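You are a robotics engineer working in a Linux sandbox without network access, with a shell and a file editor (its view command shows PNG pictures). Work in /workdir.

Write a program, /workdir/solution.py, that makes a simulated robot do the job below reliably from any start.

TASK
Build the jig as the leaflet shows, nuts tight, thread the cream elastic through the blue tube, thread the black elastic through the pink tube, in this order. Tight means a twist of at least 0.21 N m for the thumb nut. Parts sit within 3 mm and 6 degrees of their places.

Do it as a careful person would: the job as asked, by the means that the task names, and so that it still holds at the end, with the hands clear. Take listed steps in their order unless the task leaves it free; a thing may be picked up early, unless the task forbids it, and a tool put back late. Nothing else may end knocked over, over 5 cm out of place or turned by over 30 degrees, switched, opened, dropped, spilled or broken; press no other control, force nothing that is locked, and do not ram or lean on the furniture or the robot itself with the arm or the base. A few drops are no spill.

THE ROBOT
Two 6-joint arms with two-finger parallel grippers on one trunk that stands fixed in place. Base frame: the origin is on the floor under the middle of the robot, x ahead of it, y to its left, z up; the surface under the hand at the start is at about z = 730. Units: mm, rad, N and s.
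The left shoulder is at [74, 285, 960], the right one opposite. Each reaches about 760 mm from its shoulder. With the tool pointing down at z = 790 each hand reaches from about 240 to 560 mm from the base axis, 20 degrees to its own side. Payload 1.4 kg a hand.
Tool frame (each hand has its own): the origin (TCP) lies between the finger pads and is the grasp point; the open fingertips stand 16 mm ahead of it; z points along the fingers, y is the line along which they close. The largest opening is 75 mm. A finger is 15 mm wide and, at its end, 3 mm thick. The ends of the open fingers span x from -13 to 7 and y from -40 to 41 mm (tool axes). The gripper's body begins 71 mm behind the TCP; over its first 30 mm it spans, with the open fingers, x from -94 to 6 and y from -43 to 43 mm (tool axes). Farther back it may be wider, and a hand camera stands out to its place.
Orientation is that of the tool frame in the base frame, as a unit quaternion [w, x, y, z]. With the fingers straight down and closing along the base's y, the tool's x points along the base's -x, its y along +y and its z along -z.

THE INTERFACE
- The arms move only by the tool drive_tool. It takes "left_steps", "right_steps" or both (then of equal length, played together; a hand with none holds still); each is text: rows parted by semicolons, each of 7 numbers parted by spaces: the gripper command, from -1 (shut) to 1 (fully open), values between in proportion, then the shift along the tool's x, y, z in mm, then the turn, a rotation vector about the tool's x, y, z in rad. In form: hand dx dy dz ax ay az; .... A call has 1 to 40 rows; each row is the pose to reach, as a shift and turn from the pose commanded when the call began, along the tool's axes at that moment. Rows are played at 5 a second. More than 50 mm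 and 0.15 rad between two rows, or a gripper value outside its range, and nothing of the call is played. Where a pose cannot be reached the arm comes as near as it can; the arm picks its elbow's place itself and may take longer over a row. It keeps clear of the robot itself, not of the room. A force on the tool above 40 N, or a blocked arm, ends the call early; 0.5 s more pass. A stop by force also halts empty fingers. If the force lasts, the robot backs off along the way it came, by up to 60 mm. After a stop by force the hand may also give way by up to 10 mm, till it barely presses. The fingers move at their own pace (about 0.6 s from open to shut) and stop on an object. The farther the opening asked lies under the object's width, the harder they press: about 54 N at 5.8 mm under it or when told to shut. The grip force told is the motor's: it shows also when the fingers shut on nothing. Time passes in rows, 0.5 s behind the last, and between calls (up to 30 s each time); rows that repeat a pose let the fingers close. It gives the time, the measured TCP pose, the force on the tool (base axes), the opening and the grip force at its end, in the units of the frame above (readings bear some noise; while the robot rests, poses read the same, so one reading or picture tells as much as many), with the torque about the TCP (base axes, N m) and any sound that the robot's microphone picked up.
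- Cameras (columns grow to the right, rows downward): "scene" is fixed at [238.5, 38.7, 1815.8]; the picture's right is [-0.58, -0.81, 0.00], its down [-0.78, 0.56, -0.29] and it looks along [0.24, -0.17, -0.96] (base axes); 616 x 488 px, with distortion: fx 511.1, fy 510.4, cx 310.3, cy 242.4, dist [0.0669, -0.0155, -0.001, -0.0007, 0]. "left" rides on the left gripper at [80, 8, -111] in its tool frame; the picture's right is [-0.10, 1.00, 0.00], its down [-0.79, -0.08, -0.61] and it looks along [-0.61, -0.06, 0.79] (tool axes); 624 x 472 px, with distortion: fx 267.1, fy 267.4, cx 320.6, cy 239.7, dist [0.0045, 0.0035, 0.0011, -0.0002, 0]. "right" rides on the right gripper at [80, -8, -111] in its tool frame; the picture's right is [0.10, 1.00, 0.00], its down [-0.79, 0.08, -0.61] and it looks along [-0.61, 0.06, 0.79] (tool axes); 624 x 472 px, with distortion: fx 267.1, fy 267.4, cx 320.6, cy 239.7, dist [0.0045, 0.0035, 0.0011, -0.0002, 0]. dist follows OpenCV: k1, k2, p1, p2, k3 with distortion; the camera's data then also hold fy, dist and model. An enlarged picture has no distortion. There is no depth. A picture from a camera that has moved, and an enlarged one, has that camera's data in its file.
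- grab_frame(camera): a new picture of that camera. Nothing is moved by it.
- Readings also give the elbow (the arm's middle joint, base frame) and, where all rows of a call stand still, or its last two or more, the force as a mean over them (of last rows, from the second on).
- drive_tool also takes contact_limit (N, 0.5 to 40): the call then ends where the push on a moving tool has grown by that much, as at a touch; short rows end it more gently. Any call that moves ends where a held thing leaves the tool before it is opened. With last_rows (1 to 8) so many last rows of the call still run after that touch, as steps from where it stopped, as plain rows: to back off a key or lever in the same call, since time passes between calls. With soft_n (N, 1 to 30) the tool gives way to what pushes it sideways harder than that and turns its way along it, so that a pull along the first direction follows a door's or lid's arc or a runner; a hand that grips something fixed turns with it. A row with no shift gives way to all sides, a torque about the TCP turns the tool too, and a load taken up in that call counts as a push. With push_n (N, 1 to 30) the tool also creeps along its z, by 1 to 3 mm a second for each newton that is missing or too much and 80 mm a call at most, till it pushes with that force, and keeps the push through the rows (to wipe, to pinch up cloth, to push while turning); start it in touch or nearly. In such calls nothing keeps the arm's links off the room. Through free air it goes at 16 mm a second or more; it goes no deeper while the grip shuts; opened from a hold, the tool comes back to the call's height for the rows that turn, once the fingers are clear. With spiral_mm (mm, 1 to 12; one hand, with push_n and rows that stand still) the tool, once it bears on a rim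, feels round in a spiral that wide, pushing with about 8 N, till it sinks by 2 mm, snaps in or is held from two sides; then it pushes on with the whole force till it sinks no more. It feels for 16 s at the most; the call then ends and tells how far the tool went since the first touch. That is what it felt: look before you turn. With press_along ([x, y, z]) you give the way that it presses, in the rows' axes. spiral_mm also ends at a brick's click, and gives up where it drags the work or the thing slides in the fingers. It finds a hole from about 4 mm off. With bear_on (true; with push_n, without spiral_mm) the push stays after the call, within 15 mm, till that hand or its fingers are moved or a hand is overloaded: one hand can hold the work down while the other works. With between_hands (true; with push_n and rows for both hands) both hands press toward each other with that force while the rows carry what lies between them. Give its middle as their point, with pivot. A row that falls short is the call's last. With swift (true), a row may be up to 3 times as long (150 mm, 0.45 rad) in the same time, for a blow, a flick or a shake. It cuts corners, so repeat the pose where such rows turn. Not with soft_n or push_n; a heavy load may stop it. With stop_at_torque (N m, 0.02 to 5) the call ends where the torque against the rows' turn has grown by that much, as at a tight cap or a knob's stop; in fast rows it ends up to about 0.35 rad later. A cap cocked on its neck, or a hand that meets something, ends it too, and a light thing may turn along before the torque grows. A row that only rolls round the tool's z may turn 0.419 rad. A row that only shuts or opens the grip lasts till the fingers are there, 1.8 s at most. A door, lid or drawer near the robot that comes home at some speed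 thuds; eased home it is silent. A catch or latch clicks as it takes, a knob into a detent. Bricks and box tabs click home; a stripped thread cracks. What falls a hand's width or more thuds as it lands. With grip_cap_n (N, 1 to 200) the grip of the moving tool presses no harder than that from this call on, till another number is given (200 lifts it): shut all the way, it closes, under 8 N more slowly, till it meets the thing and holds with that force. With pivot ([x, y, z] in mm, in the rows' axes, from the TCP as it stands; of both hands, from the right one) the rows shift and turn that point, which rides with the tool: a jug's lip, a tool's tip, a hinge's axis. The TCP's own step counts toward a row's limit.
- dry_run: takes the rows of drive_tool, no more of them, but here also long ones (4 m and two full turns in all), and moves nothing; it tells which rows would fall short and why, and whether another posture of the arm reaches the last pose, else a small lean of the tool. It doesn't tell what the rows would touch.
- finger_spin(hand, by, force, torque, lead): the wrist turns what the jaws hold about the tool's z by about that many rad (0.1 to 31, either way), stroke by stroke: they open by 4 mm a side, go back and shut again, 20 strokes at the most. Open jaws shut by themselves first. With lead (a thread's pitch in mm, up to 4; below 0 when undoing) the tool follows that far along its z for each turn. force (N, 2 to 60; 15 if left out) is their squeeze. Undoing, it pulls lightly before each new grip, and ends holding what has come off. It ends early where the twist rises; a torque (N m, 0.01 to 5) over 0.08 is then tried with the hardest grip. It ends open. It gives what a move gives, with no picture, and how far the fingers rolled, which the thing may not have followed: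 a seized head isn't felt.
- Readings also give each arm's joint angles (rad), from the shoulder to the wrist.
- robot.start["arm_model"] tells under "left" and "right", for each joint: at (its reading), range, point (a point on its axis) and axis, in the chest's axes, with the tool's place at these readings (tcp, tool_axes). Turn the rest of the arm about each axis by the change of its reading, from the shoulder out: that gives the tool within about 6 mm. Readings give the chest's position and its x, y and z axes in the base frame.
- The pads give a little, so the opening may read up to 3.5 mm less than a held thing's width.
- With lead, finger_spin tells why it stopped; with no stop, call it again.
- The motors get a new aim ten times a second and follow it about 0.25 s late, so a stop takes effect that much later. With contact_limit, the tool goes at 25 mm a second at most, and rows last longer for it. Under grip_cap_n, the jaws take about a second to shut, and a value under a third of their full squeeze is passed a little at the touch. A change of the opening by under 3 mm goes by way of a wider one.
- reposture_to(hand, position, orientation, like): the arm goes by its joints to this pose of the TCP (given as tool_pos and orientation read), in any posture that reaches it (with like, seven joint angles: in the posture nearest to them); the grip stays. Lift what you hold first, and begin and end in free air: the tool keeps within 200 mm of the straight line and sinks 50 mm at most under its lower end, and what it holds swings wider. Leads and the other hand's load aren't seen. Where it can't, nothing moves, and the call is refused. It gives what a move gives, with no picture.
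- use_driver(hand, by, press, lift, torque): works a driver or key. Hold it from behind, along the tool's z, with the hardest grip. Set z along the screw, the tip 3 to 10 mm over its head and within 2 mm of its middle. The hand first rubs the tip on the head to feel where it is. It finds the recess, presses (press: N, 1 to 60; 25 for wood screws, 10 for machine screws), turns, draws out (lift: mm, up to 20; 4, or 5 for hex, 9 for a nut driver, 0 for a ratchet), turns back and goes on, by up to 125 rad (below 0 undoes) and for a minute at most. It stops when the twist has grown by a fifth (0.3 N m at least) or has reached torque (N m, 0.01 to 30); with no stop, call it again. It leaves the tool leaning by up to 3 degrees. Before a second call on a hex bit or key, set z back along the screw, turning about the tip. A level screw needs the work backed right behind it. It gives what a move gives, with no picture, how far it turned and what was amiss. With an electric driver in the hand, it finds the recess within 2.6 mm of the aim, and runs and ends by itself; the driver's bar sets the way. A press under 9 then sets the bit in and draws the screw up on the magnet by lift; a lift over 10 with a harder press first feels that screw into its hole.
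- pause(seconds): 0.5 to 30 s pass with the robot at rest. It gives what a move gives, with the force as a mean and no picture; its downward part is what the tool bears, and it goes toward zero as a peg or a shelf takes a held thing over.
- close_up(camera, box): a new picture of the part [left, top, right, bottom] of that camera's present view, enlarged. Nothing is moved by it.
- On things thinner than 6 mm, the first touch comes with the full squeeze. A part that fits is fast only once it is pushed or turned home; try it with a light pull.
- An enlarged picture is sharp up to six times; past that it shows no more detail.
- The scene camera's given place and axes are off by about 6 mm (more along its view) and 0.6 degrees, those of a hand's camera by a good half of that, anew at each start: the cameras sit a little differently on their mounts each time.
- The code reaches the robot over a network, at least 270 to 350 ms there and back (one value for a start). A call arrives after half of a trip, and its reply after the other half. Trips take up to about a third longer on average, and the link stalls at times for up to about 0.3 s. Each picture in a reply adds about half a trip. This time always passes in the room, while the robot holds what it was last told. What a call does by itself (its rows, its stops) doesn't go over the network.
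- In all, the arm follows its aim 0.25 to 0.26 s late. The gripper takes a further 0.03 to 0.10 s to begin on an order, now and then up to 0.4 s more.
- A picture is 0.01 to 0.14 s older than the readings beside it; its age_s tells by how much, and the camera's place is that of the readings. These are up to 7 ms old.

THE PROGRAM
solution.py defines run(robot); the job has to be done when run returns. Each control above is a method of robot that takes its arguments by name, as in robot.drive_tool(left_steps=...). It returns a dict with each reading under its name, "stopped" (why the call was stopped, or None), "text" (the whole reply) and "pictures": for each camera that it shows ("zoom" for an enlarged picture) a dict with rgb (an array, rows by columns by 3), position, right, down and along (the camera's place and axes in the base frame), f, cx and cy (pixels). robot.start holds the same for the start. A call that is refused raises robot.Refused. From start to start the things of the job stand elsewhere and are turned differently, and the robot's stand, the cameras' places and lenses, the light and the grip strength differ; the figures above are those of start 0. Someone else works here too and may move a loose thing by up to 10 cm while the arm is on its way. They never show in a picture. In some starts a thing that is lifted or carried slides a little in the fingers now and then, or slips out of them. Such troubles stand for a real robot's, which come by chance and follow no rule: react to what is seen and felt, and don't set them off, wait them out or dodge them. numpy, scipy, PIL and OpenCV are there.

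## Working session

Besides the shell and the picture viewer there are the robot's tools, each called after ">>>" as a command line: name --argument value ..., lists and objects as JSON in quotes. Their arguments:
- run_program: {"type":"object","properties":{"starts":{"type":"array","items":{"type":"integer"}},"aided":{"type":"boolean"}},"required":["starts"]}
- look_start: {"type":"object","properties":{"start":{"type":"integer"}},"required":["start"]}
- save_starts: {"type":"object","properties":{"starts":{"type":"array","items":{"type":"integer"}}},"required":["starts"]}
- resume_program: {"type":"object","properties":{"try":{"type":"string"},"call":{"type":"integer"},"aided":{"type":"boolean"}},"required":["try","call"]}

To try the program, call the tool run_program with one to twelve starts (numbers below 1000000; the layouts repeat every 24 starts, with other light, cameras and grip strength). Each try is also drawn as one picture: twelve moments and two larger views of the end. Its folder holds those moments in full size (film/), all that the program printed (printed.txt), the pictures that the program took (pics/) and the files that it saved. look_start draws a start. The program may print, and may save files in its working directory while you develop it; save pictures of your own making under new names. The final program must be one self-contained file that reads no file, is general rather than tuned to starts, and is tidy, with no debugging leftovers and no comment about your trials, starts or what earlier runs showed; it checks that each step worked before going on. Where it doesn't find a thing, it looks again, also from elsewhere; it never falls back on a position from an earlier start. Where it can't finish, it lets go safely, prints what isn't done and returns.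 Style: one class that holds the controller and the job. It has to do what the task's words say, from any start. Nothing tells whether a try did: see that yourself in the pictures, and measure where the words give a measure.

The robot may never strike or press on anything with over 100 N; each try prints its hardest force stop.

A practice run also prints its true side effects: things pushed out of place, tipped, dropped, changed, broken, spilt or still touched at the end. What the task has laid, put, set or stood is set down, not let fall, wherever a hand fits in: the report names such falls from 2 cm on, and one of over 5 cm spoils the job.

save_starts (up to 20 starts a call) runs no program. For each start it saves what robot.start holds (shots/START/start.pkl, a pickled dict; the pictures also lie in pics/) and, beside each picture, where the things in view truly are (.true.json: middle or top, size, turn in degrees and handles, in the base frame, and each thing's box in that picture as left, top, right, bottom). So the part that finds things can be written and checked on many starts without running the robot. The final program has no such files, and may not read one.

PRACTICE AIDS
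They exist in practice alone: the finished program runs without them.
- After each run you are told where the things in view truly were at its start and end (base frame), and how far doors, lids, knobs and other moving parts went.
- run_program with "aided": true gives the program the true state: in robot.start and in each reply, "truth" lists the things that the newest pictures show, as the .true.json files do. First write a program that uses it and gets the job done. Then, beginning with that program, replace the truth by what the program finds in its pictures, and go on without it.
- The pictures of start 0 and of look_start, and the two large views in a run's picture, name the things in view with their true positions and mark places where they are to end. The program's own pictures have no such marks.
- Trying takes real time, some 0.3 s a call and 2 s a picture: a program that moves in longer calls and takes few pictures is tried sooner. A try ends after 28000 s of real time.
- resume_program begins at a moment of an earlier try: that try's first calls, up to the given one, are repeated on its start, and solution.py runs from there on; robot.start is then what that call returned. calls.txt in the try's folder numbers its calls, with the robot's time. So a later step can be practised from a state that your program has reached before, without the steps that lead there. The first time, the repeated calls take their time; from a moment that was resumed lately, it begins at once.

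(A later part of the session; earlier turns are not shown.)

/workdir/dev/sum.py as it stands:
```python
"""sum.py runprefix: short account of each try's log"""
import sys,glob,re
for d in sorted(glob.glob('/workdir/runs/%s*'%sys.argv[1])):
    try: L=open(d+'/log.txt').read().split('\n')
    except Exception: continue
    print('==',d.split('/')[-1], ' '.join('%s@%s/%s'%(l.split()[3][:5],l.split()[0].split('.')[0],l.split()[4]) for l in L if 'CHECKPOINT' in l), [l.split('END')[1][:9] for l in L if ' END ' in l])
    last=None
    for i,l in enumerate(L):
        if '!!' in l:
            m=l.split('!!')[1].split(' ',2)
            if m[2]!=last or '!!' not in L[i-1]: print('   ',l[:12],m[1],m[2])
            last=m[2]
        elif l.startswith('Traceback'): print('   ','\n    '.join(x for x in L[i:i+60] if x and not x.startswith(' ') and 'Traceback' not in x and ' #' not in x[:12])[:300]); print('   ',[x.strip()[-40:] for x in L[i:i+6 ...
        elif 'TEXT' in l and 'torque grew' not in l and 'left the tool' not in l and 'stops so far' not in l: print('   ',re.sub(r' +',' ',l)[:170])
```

>>> run_program --starts '[32,48,49,50,51,52,53,54,55,57,58,59]' --aided true

```text
start 32: the program ran to its end; ended at 1328 s after 600 calls; force stops 0; side effects: none; picture: runs/033_start32/film.png
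truly, at the start (base frame, mm): jig base middle [614.0, -125.0, 782.0], turned -104.0 degrees; bunched blue tube middle [437.0, -118.0, 754.0], turned 146.0 degrees; guide pipe middle [628.0, -408.0, 774.0], turned 103.0 degrees; clamp bar middle [582.0, -588.0, 736.0], turned 117.0 degrees; bunched pink tube middle [441.0, -300.0, 754.0], turned -121.0 degrees; guide pipe middle [367.0, -331.0, 774.0], turned 112.0 degrees; clamp bar middle [413.0, -497.0, 736.0], turned 120.0 degrees; thumb nut middle [529.0, -474.0, 738.0], turned 167.0 degrees; thumb nut middle [506.0, -404.0, 738.0], turned 148.0 degrees; cream elastic middle [478.0, 211.0, 732.0]; blue tube top [437.0, -118.0, 754.0], turned 146.0 degrees; black elastic middle [649.0, 171.0, 732.0]; pink tube top [441.0, -300.0, 754.0], turned -121.0 degrees; bodkin middle [410.0, 90.0, 732.0], turned -110.0 degrees; bodkin middle [583.0, 49.0, 732.0], turned -109.0 degrees
truly, at the end (base frame, mm): jig base middle [398.0, -182.0, 782.0], turned -74.0 degrees; bunched blue tube middle [356.0, -196.0, 787.0], turned -164.0 degrees; guide pipe middle [442.0, -170.0, 787.0], turned -164.0 degrees; clamp bar middle [388.0, -150.0, 805.0], turned 106.0 degrees; bunched pink tube middle [441.0, -168.0, 787.0], turned 16.0 degrees; guide pipe middle [356.0, -195.0, 787.0], turned -164.0 degrees; clamp bar middle [407.0, -216.0, 805.0], turned 107.0 degrees; thumb nut middle [389.0, -148.0, 819.0], turned -53.0 degrees; thumb nut middle [408.0, -215.0, 819.0], turned -86.0 degrees; cream elastic middle [360.0, -188.0, 764.0]; blue tube top [356.0, -196.0, 787.0], turned -164.0 degrees; black elastic middle [444.0, -160.0, 763.0]; pink tube top [441.0, -168.0, 787.0], turned 16.0 degrees; bodkin middle [407.0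, -358.0, 743.0], turned -74.0 degrees; bodkin middle [492.0, -331.0, 744.0], turned -74.0 degrees

start 48: the program ran to its end; ended at 1394 s after 617 calls; force stops 0; side effects: none; picture: runs/033_start48/film.png
truly, at the start (base frame, mm): jig base middle [534.0, -174.0, 782.0], turned -151.0 degrees; bunched blue tube middle [587.0, -451.0, 754.0], turned -43.0 degrees; guide pipe middle [247.0, -346.0, 774.0], turned -130.0 degrees; clamp bar middle [340.0, -414.0, 736.0], turned -99.0 degrees; bunched pink tube middle [327.0, -129.0, 754.0], turned -94.0 degrees; guide pipe middle [534.0, -318.0, 774.0], turned -155.0 degrees; clamp bar middle [311.0, -485.0, 736.0], turned 121.0 degrees; thumb nut middle [442.0, -593.0, 738.0], turned -88.0 degrees; thumb nut middle [408.0, -327.0, 738.0], turned 112.0 degrees; cream elastic middle [367.0, 186.0, 732.0]; blue tube top [587.0, -451.0, 754.0], turned -43.0 degrees; black elastic middle [459.0, 275.0, 731.0]; pink tube top [327.0, -129.0, 754.0], turned -94.0 degrees; bodkin middle [303.0, 64.0, 732.0], turned -108.0 degrees; bodkin middle [461.0, 136.0, 732.0], turned -80.0 degrees
truly, at the end (base frame, mm): jig base middle [470.0, -116.0, 782.0], turned 96.0 degrees; bunched blue tube middle [514.0, -110.0, 788.0], turned 6.0 degrees; guide pipe middle [425.0, -120.0, 787.0], turned -174.0 degrees; clamp bar middle [466.0, -83.0, 805.0], turned -84.0 degrees; bunched pink tube middle [425.0, -121.0, 787.0], turned 6.0 degrees; guide pipe middle [514.0, -110.0, 787.0], turned -174.0 degrees; clamp bar middle [473.0, -150.0, 805.0], turned 96.0 degrees; thumb nut middle [473.0, -151.0, 819.0], turned 115.0 degrees; thumb nut middle [466.0, -82.0, 819.0], turned -92.0 degrees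; cream elastic middle [515.0, -107.0, 764.0]; blue tube top [514.0, -110.0, 788.0], turned 6.0 degrees; black elastic middle [429.0, -115.0, 764.0]; pink tube top [425.0, -121.0, 787.0], turned 6.0 degrees; bodkin middle [445.0, -292.0, 743.0], turned -84.0 degrees; bodkin middle [537.0, -285.0, 745.0], turned -84.0 degrees

start 49: the program ran to its end; ended at 1474 s after 658 calls; force stops 0; side effects: none; picture: runs/033_start49/film.png
truly, at the start (base frame, mm): jig base middle [516.0, -152.0, 782.0], turned 83.0 degrees; bunched blue tube middle [399.0, -437.0, 754.0], turned 166.0 degrees; guide pipe middle [517.0, -313.0, 774.0], turned 157.0 degrees; clamp bar middle [705.0, -375.0, 736.0], turned -150.0 degrees; bunched pink tube middle [432.0, -343.0, 754.0], turned -30.0 degrees; guide pipe middle [417.0, -574.0, 774.0], turned -44.0 degrees; clamp bar middle [594.0, -488.0, 736.0], turned -68.0 degrees; thumb nut middle [682.0, -133.0, 738.0], turned 172.0 degrees; thumb nut middle [608.0, -302.0, 738.0], turned 50.0 degrees; cream elastic middle [421.0, 253.0, 732.0]; blue tube top [399.0, -437.0, 754.0], turned 166.0 degrees; black elastic middle [600.0, 189.0, 732.0]; pink tube top [432.0, -343.0, 754.0], turned -30.0 degrees; bodkin middle [410.0, 115.0, 732.0], turned -85.0 degrees; bodkin middle [559.0, 56.0, 732.0], turned -98.0 degrees
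truly, at the end (base frame, mm): jig base middle [413.0, -180.0, 782.0], turned 84.0 degrees; bunched blue tube middle [458.0, -183.0, 787.0], turned 174.0 degrees; guide pipe middle [458.0, -184.0, 787.0], turned 174.0 degrees; clamp bar middle [409.0, -215.0, 805.0], turned -96.0 degrees; bunched pink tube middle [369.0, -174.0, 788.0], turned 174.0 degrees; guide pipe middle [368.0, -174.0, 787.0], turned -6.0 degrees; clamp bar middle [416.0, -146.0, 805.0], turned -96.0 degrees; thumb nut middle [409.0, -215.0, 819.0], turned 42.0 degrees; thumb nut middle [417.0, -146.0, 819.0], turned -178.0 degrees; cream elastic middle [462.0, -179.0, 763.0]; blue tube top [458.0, -183.0, 787.0], turned 174.0 degrees; black elastic middle [373.0, -170.0, 763.0]; pink tube top [369.0, -174.0, 788.0], turned 174.0 degrees; bodkin middle [355.0, -345.0, 743.0], turned -96.0 degrees; bodkin middle [445.0, -354.0, 743.0], turned -96.0 degrees

start 50: the program ran to its end; ended at 1441 s after 628 calls; force stops 0; side effects: none; picture: runs/033_start50/film.png
truly, at the start (base frame, mm): jig base middle [571.0, -138.0, 782.0], turned 11.0 degrees; bunched blue tube middle [548.0, -446.0, 754.0], turned -93.0 degrees; guide pipe middle [348.0, -274.0, 774.0], turned 97.0 degrees; clamp bar middle [386.0, -441.0, 736.0], turned -171.0 degrees; bunched pink tube middle [555.0, -328.0, 754.0], turned 9.0 degrees; guide pipe middle [470.0, -403.0, 774.0], turned 106.0 degrees; clamp bar middle [442.0, -289.0, 736.0], turned 127.0 degrees; thumb nut middle [323.0, -65.0, 738.0], turned 99.0 degrees; thumb nut middle [371.0, -594.0, 738.0], turned 152.0 degrees; cream elastic middle [427.0, 233.0, 730.0]; blue tube top [548.0, -446.0, 754.0], turned -93.0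 degrees; black elastic middle [484.0, 213.0, 732.0]; pink tube top [555.0, -328.0, 754.0], turned 9.0 degrees; bodkin middle [372.0, 106.0, 732.0], turned -104.0 degrees; bodkin middle [474.0, 75.0, 743.0], turned -85.0 degrees
truly, at the end (base frame, mm): jig base middle [407.0, -180.0, 782.0], turned 85.0 degrees; bunched blue tube middle [452.0, -182.0, 788.0], turned -5.0 degrees; guide pipe middle [452.0, -182.0, 787.0], turned -5.0 degrees; clamp bar middle [409.0, -146.0, 805.0], turned -95.0 degrees; bunched pink tube middle [363.0, -174.0, 788.0], turned -5.0 degrees; guide pipe middle [362.0, -175.0, 787.0], turned 175.0 degrees; clamp bar middle [403.0, -214.0, 805.0], turned 85.0 degrees; thumb nut middle [410.0, -145.0, 819.0], turned -153.0 degrees; thumb nut middle [404.0, -214.0, 819.0], turned -57.0 degrees; cream elastic middle [455.0, -177.0, 764.0]; blue tube top [452.0, -182.0, 788.0], turned -5.0 degrees; black elastic middle [367.0, -171.0, 763.0]; pink tube top [363.0, -174.0, 788.0], turned -5.0 degrees; bodkin middle [353.0, -347.0, 741.0], turned -95.0 degrees; bodkin middle [442.0, -354.0, 742.0], turned -95.0 degrees

start 51: the program ran to its end; ended at 1315 s after 575 calls; force stops 0; side effects: none; picture: runs/033_start51/film.png
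truly, at the start (base frame, mm): jig base middle [548.0, -140.0, 782.0], turned -90.0 degrees; bunched blue tube middle [362.0, -124.0, 754.0], turned -165.0 degrees; guide pipe middle [664.0, -516.0, 774.0], turned -163.0 degrees; clamp bar middle [538.0, -296.0, 736.0], turned -80.0 degrees; bunched pink tube middle [374.0, -339.0, 754.0], turned 128.0 degrees; guide pipe middle [342.0, -444.0, 774.0], turned 17.0 degrees; clamp bar middle [379.0, -566.0, 736.0], turned -37.0 degrees; thumb nut middle [683.0, -263.0, 738.0], turned -35.0 degrees; thumb nut middle [350.0, -261.0, 738.0], turned 105.0 degrees; cream elastic middle [431.0, 220.0, 732.0]; blue tube top [362.0, -124.0, 754.0], turned -165.0 degrees; black elastic middle [536.0, 233.0, 732.0]; pink tube top [374.0, -339.0, 754.0], turned 128.0 degrees; bodkin middle [395.0, 86.0, 732.0], turned -95.0 degrees; bodkin middle [590.0, 106.0, 732.0], turned -57.0 degrees
truly, at the end (base frame, mm): jig base middle [440.0, -140.0, 782.0], turned 98.0 degrees; bunched blue tube middle [485.0, -134.0, 788.0], turned -172.0 degrees; guide pipe middle [395.0, -145.0, 787.0], turned -172.0 degrees; clamp bar middle [444.0, -174.0, 805.0], turned -82.0 degrees; bunched pink tube middle [395.0, -144.0, 788.0], turned -172.0 degrees; guide pipe middle [484.0, -132.0, 787.0], turned 8.0 degrees; clamp bar middle [434.0, -106.0, 805.0], turned 98.0 degrees; thumb nut middle [445.0, -174.0, 819.0], turned 73.0 degrees; thumb nut middle [435.0, -106.0, 819.0], turned -31.0 degrees; cream elastic middle [487.0, -129.0, 764.0]; blue tube top [485.0, -134.0, 788.0], turned -172.0 degrees; black elastic middle [399.0, -138.0, 764.0]; pink tube top [395.0, -144.0, 788.0], turned -172.0 degrees; bodkin middle [423.0, -315.0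, 745.0], turned -82.0 degrees; bodkin middle [511.0, -303.0, 740.0], turned -82.0 degrees

start 52: the program ran to its end; ended at 1367 s after 587 calls; force stops 0; side effects: none; picture: runs/033_start52/film.png
truly, at the start (base frame, mm): jig base middle [542.0, -175.0, 782.0], turned -105.0 degrees; bunched blue tube middle [299.0, -341.0, 754.0], turned -57.0 degrees; guide pipe middle [446.0, -338.0, 774.0], turned -127.0 degrees; clamp bar middle [277.0, -170.0, 736.0], turned 169.0 degrees; bunched pink tube middle [352.0, -594.0, 754.0], turned -79.0 degrees; guide pipe middle [272.0, -268.0, 774.0], turned -5.0 degrees; clamp bar middle [565.0, -412.0, 736.0], turned 90.0 degrees; thumb nut middle [710.0, -283.0, 738.0], turned 94.0 degrees; thumb nut middle [377.0, -87.0, 738.0], turned 161.0 degrees; cream elastic middle [348.0, 294.0, 726.0]; blue tube top [299.0, -341.0, 754.0], turned -57.0 degrees; black elastic middle [518.0, 236.0, 732.0]; pink tube top [352.0, -594.0, 754.0], turned -79.0 degrees; bodkin middle [334.0, 161.0, 740.0], turned -87.0 degrees; bodkin middle [491.0, 99.0, 732.0], turned -92.0 degrees
truly, at the end (base frame, mm): jig base middle [410.0, -104.0, 782.0], turned 98.0 degrees; bunched blue tube middle [454.0, -98.0, 788.0], turned -172.0 degrees; guide pipe middle [365.0, -108.0, 787.0], turned 8.0 degrees; clamp bar middle [405.0, -70.0, 805.0], turned 98.0 degrees; bunched pink tube middle [365.0, -108.0, 787.0], turned 8.0 degrees; guide pipe middle [455.0, -96.0, 787.0], turned -172.0 degrees; clamp bar middle [414.0, -138.0, 805.0], turned 98.0 degrees; thumb nut middle [415.0, -138.0, 819.0], turned -1.0 degrees; thumb nut middle [406.0, -69.0, 819.0], turned 1.0 degrees; cream elastic middle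 [457.0, -90.0, 764.0]; blue tube top [454.0, -98.0, 788.0], turned -172.0 degrees; black elastic middle [370.0, -105.0, 764.0]; pink tube top [365.0, -108.0, 787.0], turned 8.0 degrees; bodkin middle [392.0, -280.0, 741.0], turned -81.0 degrees; bodkin middle [480.0, -266.0, 745.0], turned -81.0 degrees

start 53: the program ran to its end; ended at 1179 s after 486 calls; force stops 0; side effects: none; picture: runs/033_start53/film.png
truly, at the start (base frame, mm): jig base middle [427.0, -220.0, 782.0], turned -75.0 degrees; bunched blue tube middle [574.0, -617.0, 754.0], turned -112.0 degrees; guide pipe middle [694.0, -333.0, 774.0], turned 129.0 degrees; clamp bar middle [398.0, -519.0, 736.0], turned -59.0 degrees; bunched pink tube middle [691.0, -495.0, 754.0], turned 137.0 degrees; guide pipe middle [468.0, -360.0, 774.0], turned 56.0 degrees; clamp bar middle [271.0, -274.0, 736.0], turned -1.0 degrees; thumb nut middle [309.0, -404.0, 738.0], turned -157.0 degrees; thumb nut middle [365.0, -403.0, 738.0], turned 163.0 degrees; cream elastic middle [385.0, 184.0, 732.0]; blue tube top [574.0, -617.0, 754.0], turned -112.0 degrees; black elastic middle [514.0, 168.0, 732.0]; pink tube top [691.0, -495.0, 754.0], turned 137.0 degrees; bodkin middle [367.0, 47.0, 732.0], turned -88.0 degrees; bodkin middle [501.0, 30.0, 732.0], turned -88.0 degrees
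truly, at the end (base frame, mm): jig base middle [427.0, -220.0, 782.0], turned -75.0 degrees; bunched blue tube middle [383.0, -231.0, 788.0], turned 15.0 degrees; guide pipe middle [471.0, -210.0, 787.0], turned -165.0 degrees; clamp bar middle [418.0, -187.0, 805.0], turned -74.0 degrees; bunched pink tube middle [471.0, -209.0, 788.0], turned -165.0 degrees; guide pipe middle [384.0, -233.0, 787.0], turned 15.0 degrees; clamp bar middle [436.0, -254.0, 805.0], turned -75.0 degrees; thumb nut middle [436.0, -253.0, 819.0], turned 42.0 degrees; thumb nut middle [418.0, -187.0, 819.0], turned -31.0 degrees; cream elastic middle [387.0, -224.0, 763.0]; blue tube top [383.0, -231.0, 788.0], turned 15.0 degrees; black elastic middle [475.0, -208.0, 763.0]; pink tube top [471.0, -209.0, 788.0], turned -165.0 degrees; bodkin middle [431.0, -396.0, 746.0], turned -75.0 degrees; bodkin middle [519.0, -372.0, 732.0], turned -74.0 degrees

start 54: the program ran to its end; ended at 1261 s after 539 calls; force stops 0; side effects: none; picture: runs/033_start54/film.png
truly, at the start (base frame, mm): jig base middle [513.0, -216.0, 782.0], turned -84.0 degrees; bunched blue tube middle [448.0, -480.0, 754.0], turned 27.0 degrees; guide pipe middle [393.0, -257.0, 774.0], turned -134.0 degrees; clamp bar middle [507.0, -582.0, 736.0], turned -43.0 degrees; bunched pink tube middle [662.0, -80.0, 754.0], turned -106.0 degrees; guide pipe middle [384.0, -570.0, 774.0], turned -111.0 degrees; clamp bar middle [651.0, -371.0, 736.0], turned 164.0 degrees; thumb nut middle [427.0, -332.0, 738.0], turned -29.0 degrees; thumb nut middle [650.0, -265.0, 738.0], turned -32.0 degrees; cream elastic middle [576.0, 260.0, 663.0]; blue tube top [448.0, -480.0, 754.0], turned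 27.0 degrees; black elastic middle [547.0, 167.0, 733.0]; pink tube top [662.0, -80.0, 754.0], turned -106.0 degrees; bodkin middle [529.0, 30.0, 744.0], turned -88.0 degrees; bodkin middle [566.0, 134.0, 735.0], turned -93.0 degrees
truly, at the end (base frame, mm): jig base middle [398.0, -216.0, 782.0], turned -81.0 degrees; bunched blue tube middle [354.0, -224.0, 787.0], turned 9.0 degrees; guide pipe middle [354.0, -224.0, 787.0], turned 9.0 degrees; clamp bar middle [403.0, -250.0, 805.0], turned 99.0 degrees; bunched pink tube middle [444.0, -211.0, 788.0], turned -171.0 degrees; guide pipe middle [443.0, -210.0, 787.0], turned 9.0 degrees; clamp bar middle [392.0, -182.0, 805.0], turned 99.0 degrees; thumb nut middle [403.0, -250.0, 819.0], turned 178.0 degrees; thumb nut middle [393.0, -182.0, 819.0], turned -150.0 degrees; cream elastic middle [359.0, -219.0, 764.0]; blue tube top [354.0, -224.0, 787.0], turned 9.0 degrees; black elastic middle [448.0, -203.0, 764.0]; pink tube top [444.0, -211.0, 788.0], turned -171.0 degrees; bodkin middle [385.0, -393.0, 741.0], turned -82.0 degrees; bodkin middle [477.0, -379.0, 748.0], turned -81.0 degrees

start 55: the program ran to its end; ended at 1252 s after 539 calls; force stops 0; side effects: none; picture: runs/033_start55/film.png
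truly, at the start (base frame, mm): jig base middle [510.0, -168.0, 782.0], turned -173.0 degrees; bunched blue tube middle [330.0, -195.0, 754.0], turned -97.0 degrees; guide pipe middle [292.0, -472.0, 774.0], turned -46.0 degrees; clamp bar middle [642.0, -302.0, 736.0], turned 159.0 degrees; bunched pink tube middle [626.0, -422.0, 754.0], turned 118.0 degrees; guide pipe middle [579.0, -303.0, 774.0], turned -127.0 degrees; clamp bar middle [353.0, -554.0, 736.0], turned 73.0 degrees; thumb nut middle [451.0, -420.0, 738.0], turned -67.0 degrees; thumb nut middle [697.0, -421.0, 738.0], turned 165.0 degrees; cream elastic middle [397.0, 180.0, 732.0]; blue tube top [330.0, -195.0, 754.0], turned -97.0 degrees; black elastic middle [595.0, 190.0, 732.0]; pink tube top [626.0, -422.0, 754.0], turned 118.0 degrees; bodkin middle [347.0, 51.0, 732.0], turned -101.0 degrees; bodkin middle [532.0, 67.0, 732.0], turned -108.0 degrees
truly, at the end (base frame, mm): jig base middle [407.0, -174.0, 782.0], turned 98.0 degrees; bunched blue tube middle [451.0, -166.0, 788.0], turned -172.0 degrees; guide pipe middle [452.0, -167.0, 787.0], turned 8.0 degrees; clamp bar middle [413.0, -209.0, 805.0], turned 98.0 degrees; bunched pink tube middle [363.0, -179.0, 787.0], turned 8.0 degrees; guide pipe middle [363.0, -180.0, 787.0], turned 8.0 degrees; clamp bar middle [402.0, -141.0, 805.0], turned 98.0 degrees; thumb nut middle [403.0, -140.0, 819.0], turned 89.0 degrees; thumb nut middle [412.0, -209.0, 819.0], turned -39.0 degrees; cream elastic middle [454.0, -160.0, 764.0]; blue tube top [451.0, -166.0, 788.0], turned -172.0 degrees; black elastic middle [367.0, -175.0, 763.0]; pink tube top [363.0, -179.0, 787.0], turned 8.0 degrees; bodkin middle [390.0, -350.0, 741.0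], turned -82.0 degrees; bodkin middle [477.0, -335.0, 741.0], turned -81.0 degrees

start 57: the program ran to its end; ended at 1451 s after 604 calls; force stops 0; side effects: none; picture: runs/033_start57/film.png
truly, at the start (base frame, mm): jig base middle [541.0, -177.0, 782.0], turned 92.0 degrees; bunched blue tube middle [586.0, -386.0, 754.0], turned 31.0 degrees; guide pipe middle [621.0, -288.0, 774.0], turned 103.0 degrees; clamp bar middle [389.0, -423.0, 736.0], turned -167.0 degrees; bunched pink tube middle [365.0, -208.0, 754.0], turned -152.0 degrees; guide pipe middle [436.0, -277.0, 774.0], turned -64.0 degrees; clamp bar middle [619.0, -501.0, 736.0], turned 108.0 degrees; thumb nut middle [534.0, -304.0, 738.0], turned -19.0 degrees; thumb nut middle [390.0, -144.0, 738.0], turned 98.0 degrees; cream elastic middle [432.0, 257.0, 732.0]; blue tube top [586.0, -386.0, 754.0], turned 31.0 degrees; black elastic middle [533.0, 224.0, 732.0]; pink tube top [365.0, -208.0, 754.0], turned -152.0 degrees; bodkin middle [434.0, 119.0, 743.0], turned -80.0 degrees; bodkin middle [565.0, 88.0, 732.0], turned -68.0 degrees
truly, at the end (base frame, mm): jig base middle [433.0, -137.0, 782.0], turned 95.0 degrees; bunched blue tube middle [478.0, -131.0, 788.0], turned -175.0 degrees; guide pipe middle [388.0, -140.0, 787.0], turned 5.0 degrees; clamp bar middle [429.0, -103.0, 805.0], turned -85.0 degrees; bunched pink tube middle [388.0, -140.0, 787.0], turned -175.0 degrees; guide pipe middle [477.0, -131.0, 787.0], turned -175.0 degrees; clamp bar middle [437.0, -172.0, 805.0], turned 95.0 degrees; thumb nut middle [436.0, -171.0, 819.0], turned 154.0 degrees; thumb nut middle [430.0, -102.0, 819.0], turned 0.0 degrees; cream elastic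 middle [480.0, -127.0, 763.0]; blue tube top [478.0, -131.0, 788.0], turned -175.0 degrees; black elastic middle [392.0, -135.0, 763.0]; pink tube top [388.0, -140.0, 787.0], turned -175.0 degrees; bodkin middle [405.0, -309.0, 739.0], turned -85.0 degrees; bodkin middle [494.0, -302.0, 740.0], turned -85.0 degrees

start 58: the program ran to its end; ended at 1327 s after 588 calls; force stops 0; side effects: none; picture: runs/033_start58/film.png
truly, at the start (base frame, mm): jig base middle [551.0, -114.0, 782.0], turned 78.0 degrees; bunched blue tube middle [491.0, -453.0, 754.0], turned 104.0 degrees; guide pipe middle [403.0, -605.0, 774.0], turned 127.0 degrees; clamp bar middle [351.0, -500.0, 736.0], turned 85.0 degrees; bunched pink tube middle [513.0, -273.0, 754.0], turned -165.0 degrees; guide pipe middle [612.0, -376.0, 774.0], turned -75.0 degrees; clamp bar middle [598.0, -539.0, 736.0], turned 74.0 degrees; thumb nut middle [387.0, -393.0, 738.0], turned -93.0 degrees; thumb nut middle [374.0, -273.0, 738.0], turned -43.0 degrees; cream elastic middle [406.0, 227.0, 732.0]; blue tube top [491.0, -453.0, 754.0], turned 104.0 degrees; black elastic middle [462.0, 290.0, 728.0]; pink tube top [513.0, -273.0, 754.0], turned -165.0 degrees; bodkin middle [358.0, 96.0, 732.0], turned -100.0 degrees; bodkin middle [471.0, 153.0, 740.0], turned -78.0 degrees; kettle base middle [-132.0, -720.0, 871.0], turned 180.0 degrees
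truly, at the end (base frame, mm): jig base middle [439.0, -129.0, 782.0], turned 94.0 degrees; bunched blue tube middle [484.0, -123.0, 788.0], turned 4.0 degrees; guide pipe middle [484.0, -124.0, 787.0], turned -176.0 degrees; clamp bar middle [437.0, -95.0, 805.0], turned 95.0 degrees; bunched pink tube middle [394.0, -131.0, 787.0], turned 4.0 degrees; guide pipe middle [394.0, -132.0, 787.0], turned -176.0 degrees; clamp bar middle [441.0, -164.0, 805.0], turned 95.0 degrees; thumb nut middle [437.0, -94.0, 819.0], turned 126.0 degrees; thumb nut middle [442.0, -163.0, 819.0], turned 113.0 degrees; cream elastic middle [486.0, -120.0, 763.0]; blue tube top [484.0, -123.0, 788.0], turned 4.0 degrees; black elastic middle [399.0, -127.0, 763.0]; pink tube top [394.0, -131.0, 787.0], turned 4.0 degrees; bodkin middle [409.0, -304.0, 740.0], turned -86.0 degrees; bodkin middle [498.0, -295.0, 740.0], turned -85.0 degrees
truly, parts that move: kettle switch turns from 0 (shut) to 14 (open) degrees: 0 at the start, 0 to 0 on the way, 0 at the end

start 59: the program ran to its end; ended at 1465 s after 634 calls; force stops 0; side effects: none; picture: runs/033_start59/film.png
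truly, at the start (base frame, mm): jig base middle [512.0, -167.0, 782.0], turned -169.0 degrees; bunched blue tube middle [527.0, -422.0, 754.0], turned 18.0 degrees; guide pipe middle [687.0, -293.0, 774.0], turned -178.0 degrees; clamp bar middle [378.0, -515.0, 736.0], turned 29.0 degrees; bunched pink tube middle [381.0, -331.0, 754.0], turned -156.0 degrees; guide pipe middle [609.0, -337.0, 774.0], turned 39.0 degrees; clamp bar middle [652.0, -423.0, 736.0], turned -89.0 degrees; thumb nut middle [547.0, -306.0, 738.0], turned -62.0 degrees; thumb nut middle [487.0, -522.0, 738.0], turned 126.0 degrees; cream elastic middle [451.0, 217.0, 733.0]; blue tube top [527.0, -422.0, 754.0], turned 18.0 degrees; black elastic middle [605.0, 254.0, 732.0]; pink tube top [381.0, -331.0, 754.0], turned -156.0 degrees; bodkin middle [436.0, 80.0, 744.0], turned -87.0 degrees; bodkin middle [553.0, 127.0, 732.0], turned -97.0 degrees
truly, at the end (base frame, mm): jig base middle [433.0, -136.0, 782.0], turned 97.0 degrees; bunched blue tube middle [477.0, -129.0, 788.0], turned 7.0 degrees; guide pipe middle [477.0, -130.0, 787.0], turned -173.0 degrees; clamp bar middle [428.0, -103.0, 805.0], turned 98.0 degrees; bunched pink tube middle [388.0, -140.0, 788.0], turned -173.0 degrees; guide pipe middle [388.0, -142.0, 787.0], turned 7.0 degrees; clamp bar middle [436.0, -171.0, 805.0], turned -82.0 degrees; thumb nut middle [437.0, -170.0, 819.0], turned 105.0 degrees; thumb nut middle [428.0, -102.0, 819.0], turned -128.0 degrees; cream elastic middle [480.0, -130.0, 763.0]; blue tube top [477.0, -129.0, 788.0], turned 7.0 degrees; black elastic middle [392.0, -137.0, 763.0]; pink tube top [388.0, -140.0, 788.0], turned -173.0 degrees; bodkin middle [413.0, -311.0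, 742.0], turned -83.0 degrees; bodkin middle [501.0, -300.0, 732.0], turned -81.0 degrees
```

```bash
cd /workdir; python3 dev/sum.py 033 | cut -c1-220; python3 dev/final.py 033 | cut -c1-250
```

```text
== 033_start32 surve@52/24 set_b@102/45 lay_t@156/71 lay_t@194/89 slide@252/122 slide@309/152 fit_b@378/198 fit_b@443/237 fit_b@446/239 screw@730/343 fit_b@734/345 screw@1013/446 threa@1162/518 threa@1323/598 [' cpu 67 b
== 033_start48 surve@51/23 set_b@96/41 lay_t@134/60 lay_t@197/93 slide@306/155 slide@421/212 fit_b@458/233 fit_b@494/254 fit_b@497/256 screw@766/347 fit_b@769/349 fit_b@789/358 fit_b@817/374 screw@1117/485 threa@1279/560
     155.1 #69   travel the pink tube slipped out of the fingers
     352.6 #177  see_held the guide pipe isn't seen in the fingers
     784.3 #355  travel the thumb nut slipped out of the fingers
     812.1 #372  search the thumb nut wasn't where it had been
== 033_start49 surve@52/23 set_b@76/35 lay_t@133/63 lay_t@164/78 slide@353/189 slide@407/219 fit_b@467/252 fit_b@590/323 fit_b@593/325 screw@897/431 fit_b@900/433 screw@1194/532 threa@1357/604 threa@1468/656 [' cpu 68 b'
     285.5 #153  slide_pipe the guide pipe didn't go into its tube
== 033_start50 surve@50/23 set_b@128/56 lay_t@297/135 lay_t@327/150 slide@402/192 slide@458/224 fit_b@489/242 fit_b@527/264 fit_b@530/266 screw@832/372 fit_b@835/374 fit_b@856/386 screw@1166/496 threa@1329/572 threa@1436
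     226.5 #101  travel the blue tube slipped out of the fingers
     852.1 #383  close_on the thumb nut slipped out of the fingers
== 033_start51 surve@52/23 set_b@148/62 lay_t@185/81 lay_t@218/99 slide@271/130 slide@326/161 fit_b@363/181 fit_b@397/202 fit_b@401/204 screw@682/301 fit_b@686/303 screw@1040/446 threa@1203/522 threa@1310/573 [' cpu 81 b
== 033_start52 surve@49/23 set_b@145/59 lay_t@251/108 lay_t@281/123 slide@348/160 slide@401/190 fit_b@439/209 fit_b@490/239 fit_b@493/241 screw@793/351 fit_b@796/353 screw@1093/457 threa@1255/532 threa@1361/585 [' cpu 79
     247.8 #106 TEXT drive_tool right hand out of reach, approached as far as the arm can: row 3 (row 3: joint 4 at its end (1 is at the shoulder); short by 12.0 mm and 0.0 r
== 033_start53 surve@54/23 set_b@58/25 lay_t@101/44 lay_t@147/66 slide@203/96 slide@261/127 fit_b@301/149 fit_b@335/168 fit_b@338/170 screw@608/257 fit_b@610/259 screw@893/354 threa@1055/427 threa@1174/484 [' cpu 54 b']
== 033_start54 surve@51/25 set_b@97/46 lay_t@132/63 lay_t@174/84 slide@234/116 slide@291/146 fit_b@335/170 fit_b@400/206 fit_b@403/208 screw@668/297 fit_b@671/299 screw@973/405 threa@1141/480 threa@1255/537 [' cpu 67 b']
== 033_start55 surve@50/23 set_b@116/50 lay_t@150/67 lay_t@181/83 slide@235/114 slide@290/145 fit_b@325/164 fit_b@384/196 fit_b@388/198 screw@655/287 fit_b@658/289 screw@976/409 threa@1135/482 threa@1247/537 [' cpu 63 b'
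== 033_start57 surve@53/23 set_b@132/57 lay_t@310/135 lay_t@352/156 slide@404/182 slide@458/211 fit_b@504/238 fit_b@558/267 fit_b@562/269 screw@880/377 fit_b@883/379 screw@1161/471 threa@1328/546 threa@1445/602 [' cpu 70
== 033_start58 surve@51/23 set_b@76/36 lay_t@115/56 lay_t@151/73 slide@209/105 slide@266/137 fit_b@315/166 fit_b@389/207 fit_b@392/209 fit_b@450/244 screw@761/360 fit_b@763/362 screw@1042/456 threa@1210/532 threa@1321/58
     435.6 #237  aim_at_stud the thumb nut couldn't be aimed at its stud
== 033_start59 surve@51/23 set_b@92/41 lay_t@258/115 lay_t@298/137 slide@356/168 slide@431/210 fit_b@468/230 fit_b@542/273 fit_b@546/275 screw@886/398 fit_b@889/400 fit_b@905/409 screw@1182/502 threa@1346/578 threa@1459/
     381.7 #182  search the guide pipe wasn't where it had been
     900.7 #406  close_on the thumb nut slipped out of the fingers
start32 blue 2.3(1.9), pipe 1.0(0.6), bar 1.6/0, pink 1.9(-1.6), pipe 1.5(0.9), bar 1.4/1, nut 1.1, nut 0.7 | ['0.39 0.40 0.43', '0.38 0.39 0.44']
start48 blue 1.5(1.4), pipe 0.9(0.7), bar 1.7/0, pink 1.1(-0.3), pipe 1.6(1.4), bar 1.2/-0, nut 1.0, nut 0.7 | ['0.36 0.47 0.50', '0.34 0.36 0.38']
start49 blue 2.0(1.7), pipe 0.9(0.7), bar 1.3/0, pink 1.5(1.4), pipe 1.4(1.3), bar 1.2/0, nut 0.9, nut 0.7 | ['0.36 0.49 0.60', '0.35 0.41 0.42']
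start50 blue 1.9(1.9), pipe 2.0(1.9), bar 1.5/0, pink 2.2(2.1), pipe 1.2(1.1), bar 1.5/0, nut 0.8, nut 0.6 | ['0.35 0.42 0.46', '0.40 0.44 0.49']
start51 blue 0.5(-0.3), pipe 1.4(1.3), bar 1.3/0, pink 2.3(2.3), pipe 1.9(1.8), bar 1.6/0, nut 0.6, nut 0.6 | ['0.34 0.39 0.39', '0.51 0.53 0.60']
start52 blue 0.6(-0.2), pipe 2.4(2.3), bar 1.0/0, pink 2.5(2.3), pipe 1.9(1.7), bar 1.3/0, nut 0.6, nut 1.3 | ['0.34 0.40 0.44', '0.42 0.50 0.53']
start53 blue 0.8(-0.8), pipe 1.8(1.7), bar 1.1/1, pink 0.8(0.8), pipe 1.5(1.4), bar 1.2/0, nut 0.6, nut 0.6 | ['0.34 0.45 0.44', '0.37 0.44 0.49']
start54 blue 1.5(1.0), pipe 1.2(1.0), bar 1.1/0, pink 2.6(2.3), pipe 1.3(1.1), bar 1.2/0, nut 0.6, nut 0.6 | ['0.38 0.36 0.48', '0.36 0.35 0.46']
start55 blue 1.8(1.8), pipe 1.0(0.7), bar 1.8/0, pink 1.7(1.2), pipe 0.8(0.2), bar 1.5/0, nut 1.0, nut 1.0 | ['0.41 0.45 0.55', '0.36 0.39 0.40']
start57 blue 2.1(2.1), pipe 1.1(0.9), bar 1.5/0, pink 1.4(0.9), pipe 2.3(2.1), bar 1.5/0, nut 0.6, nut 0.8 | ['0.34 0.38 0.35', '0.40 0.45 0.48']
start58 blue 2.9(2.8), pipe 1.9(1.8), bar 1.2/1, pink 1.5(1.1), pipe 0.5(0.1), bar 1.2/1, nut 0.9, nut 0.9 | ['0.36 0.42 0.42', '0.36 0.38 0.45']
start59 blue 1.7(1.6), pipe 1.0(0.6), bar 1.8/1, pink 1.5(1.5), pipe 0.8(-0.5), bar 1.7/1, nut 0.6, nut 1.0 | ['0.45 0.41 0.55', '0.36 0.42 0.39']
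```

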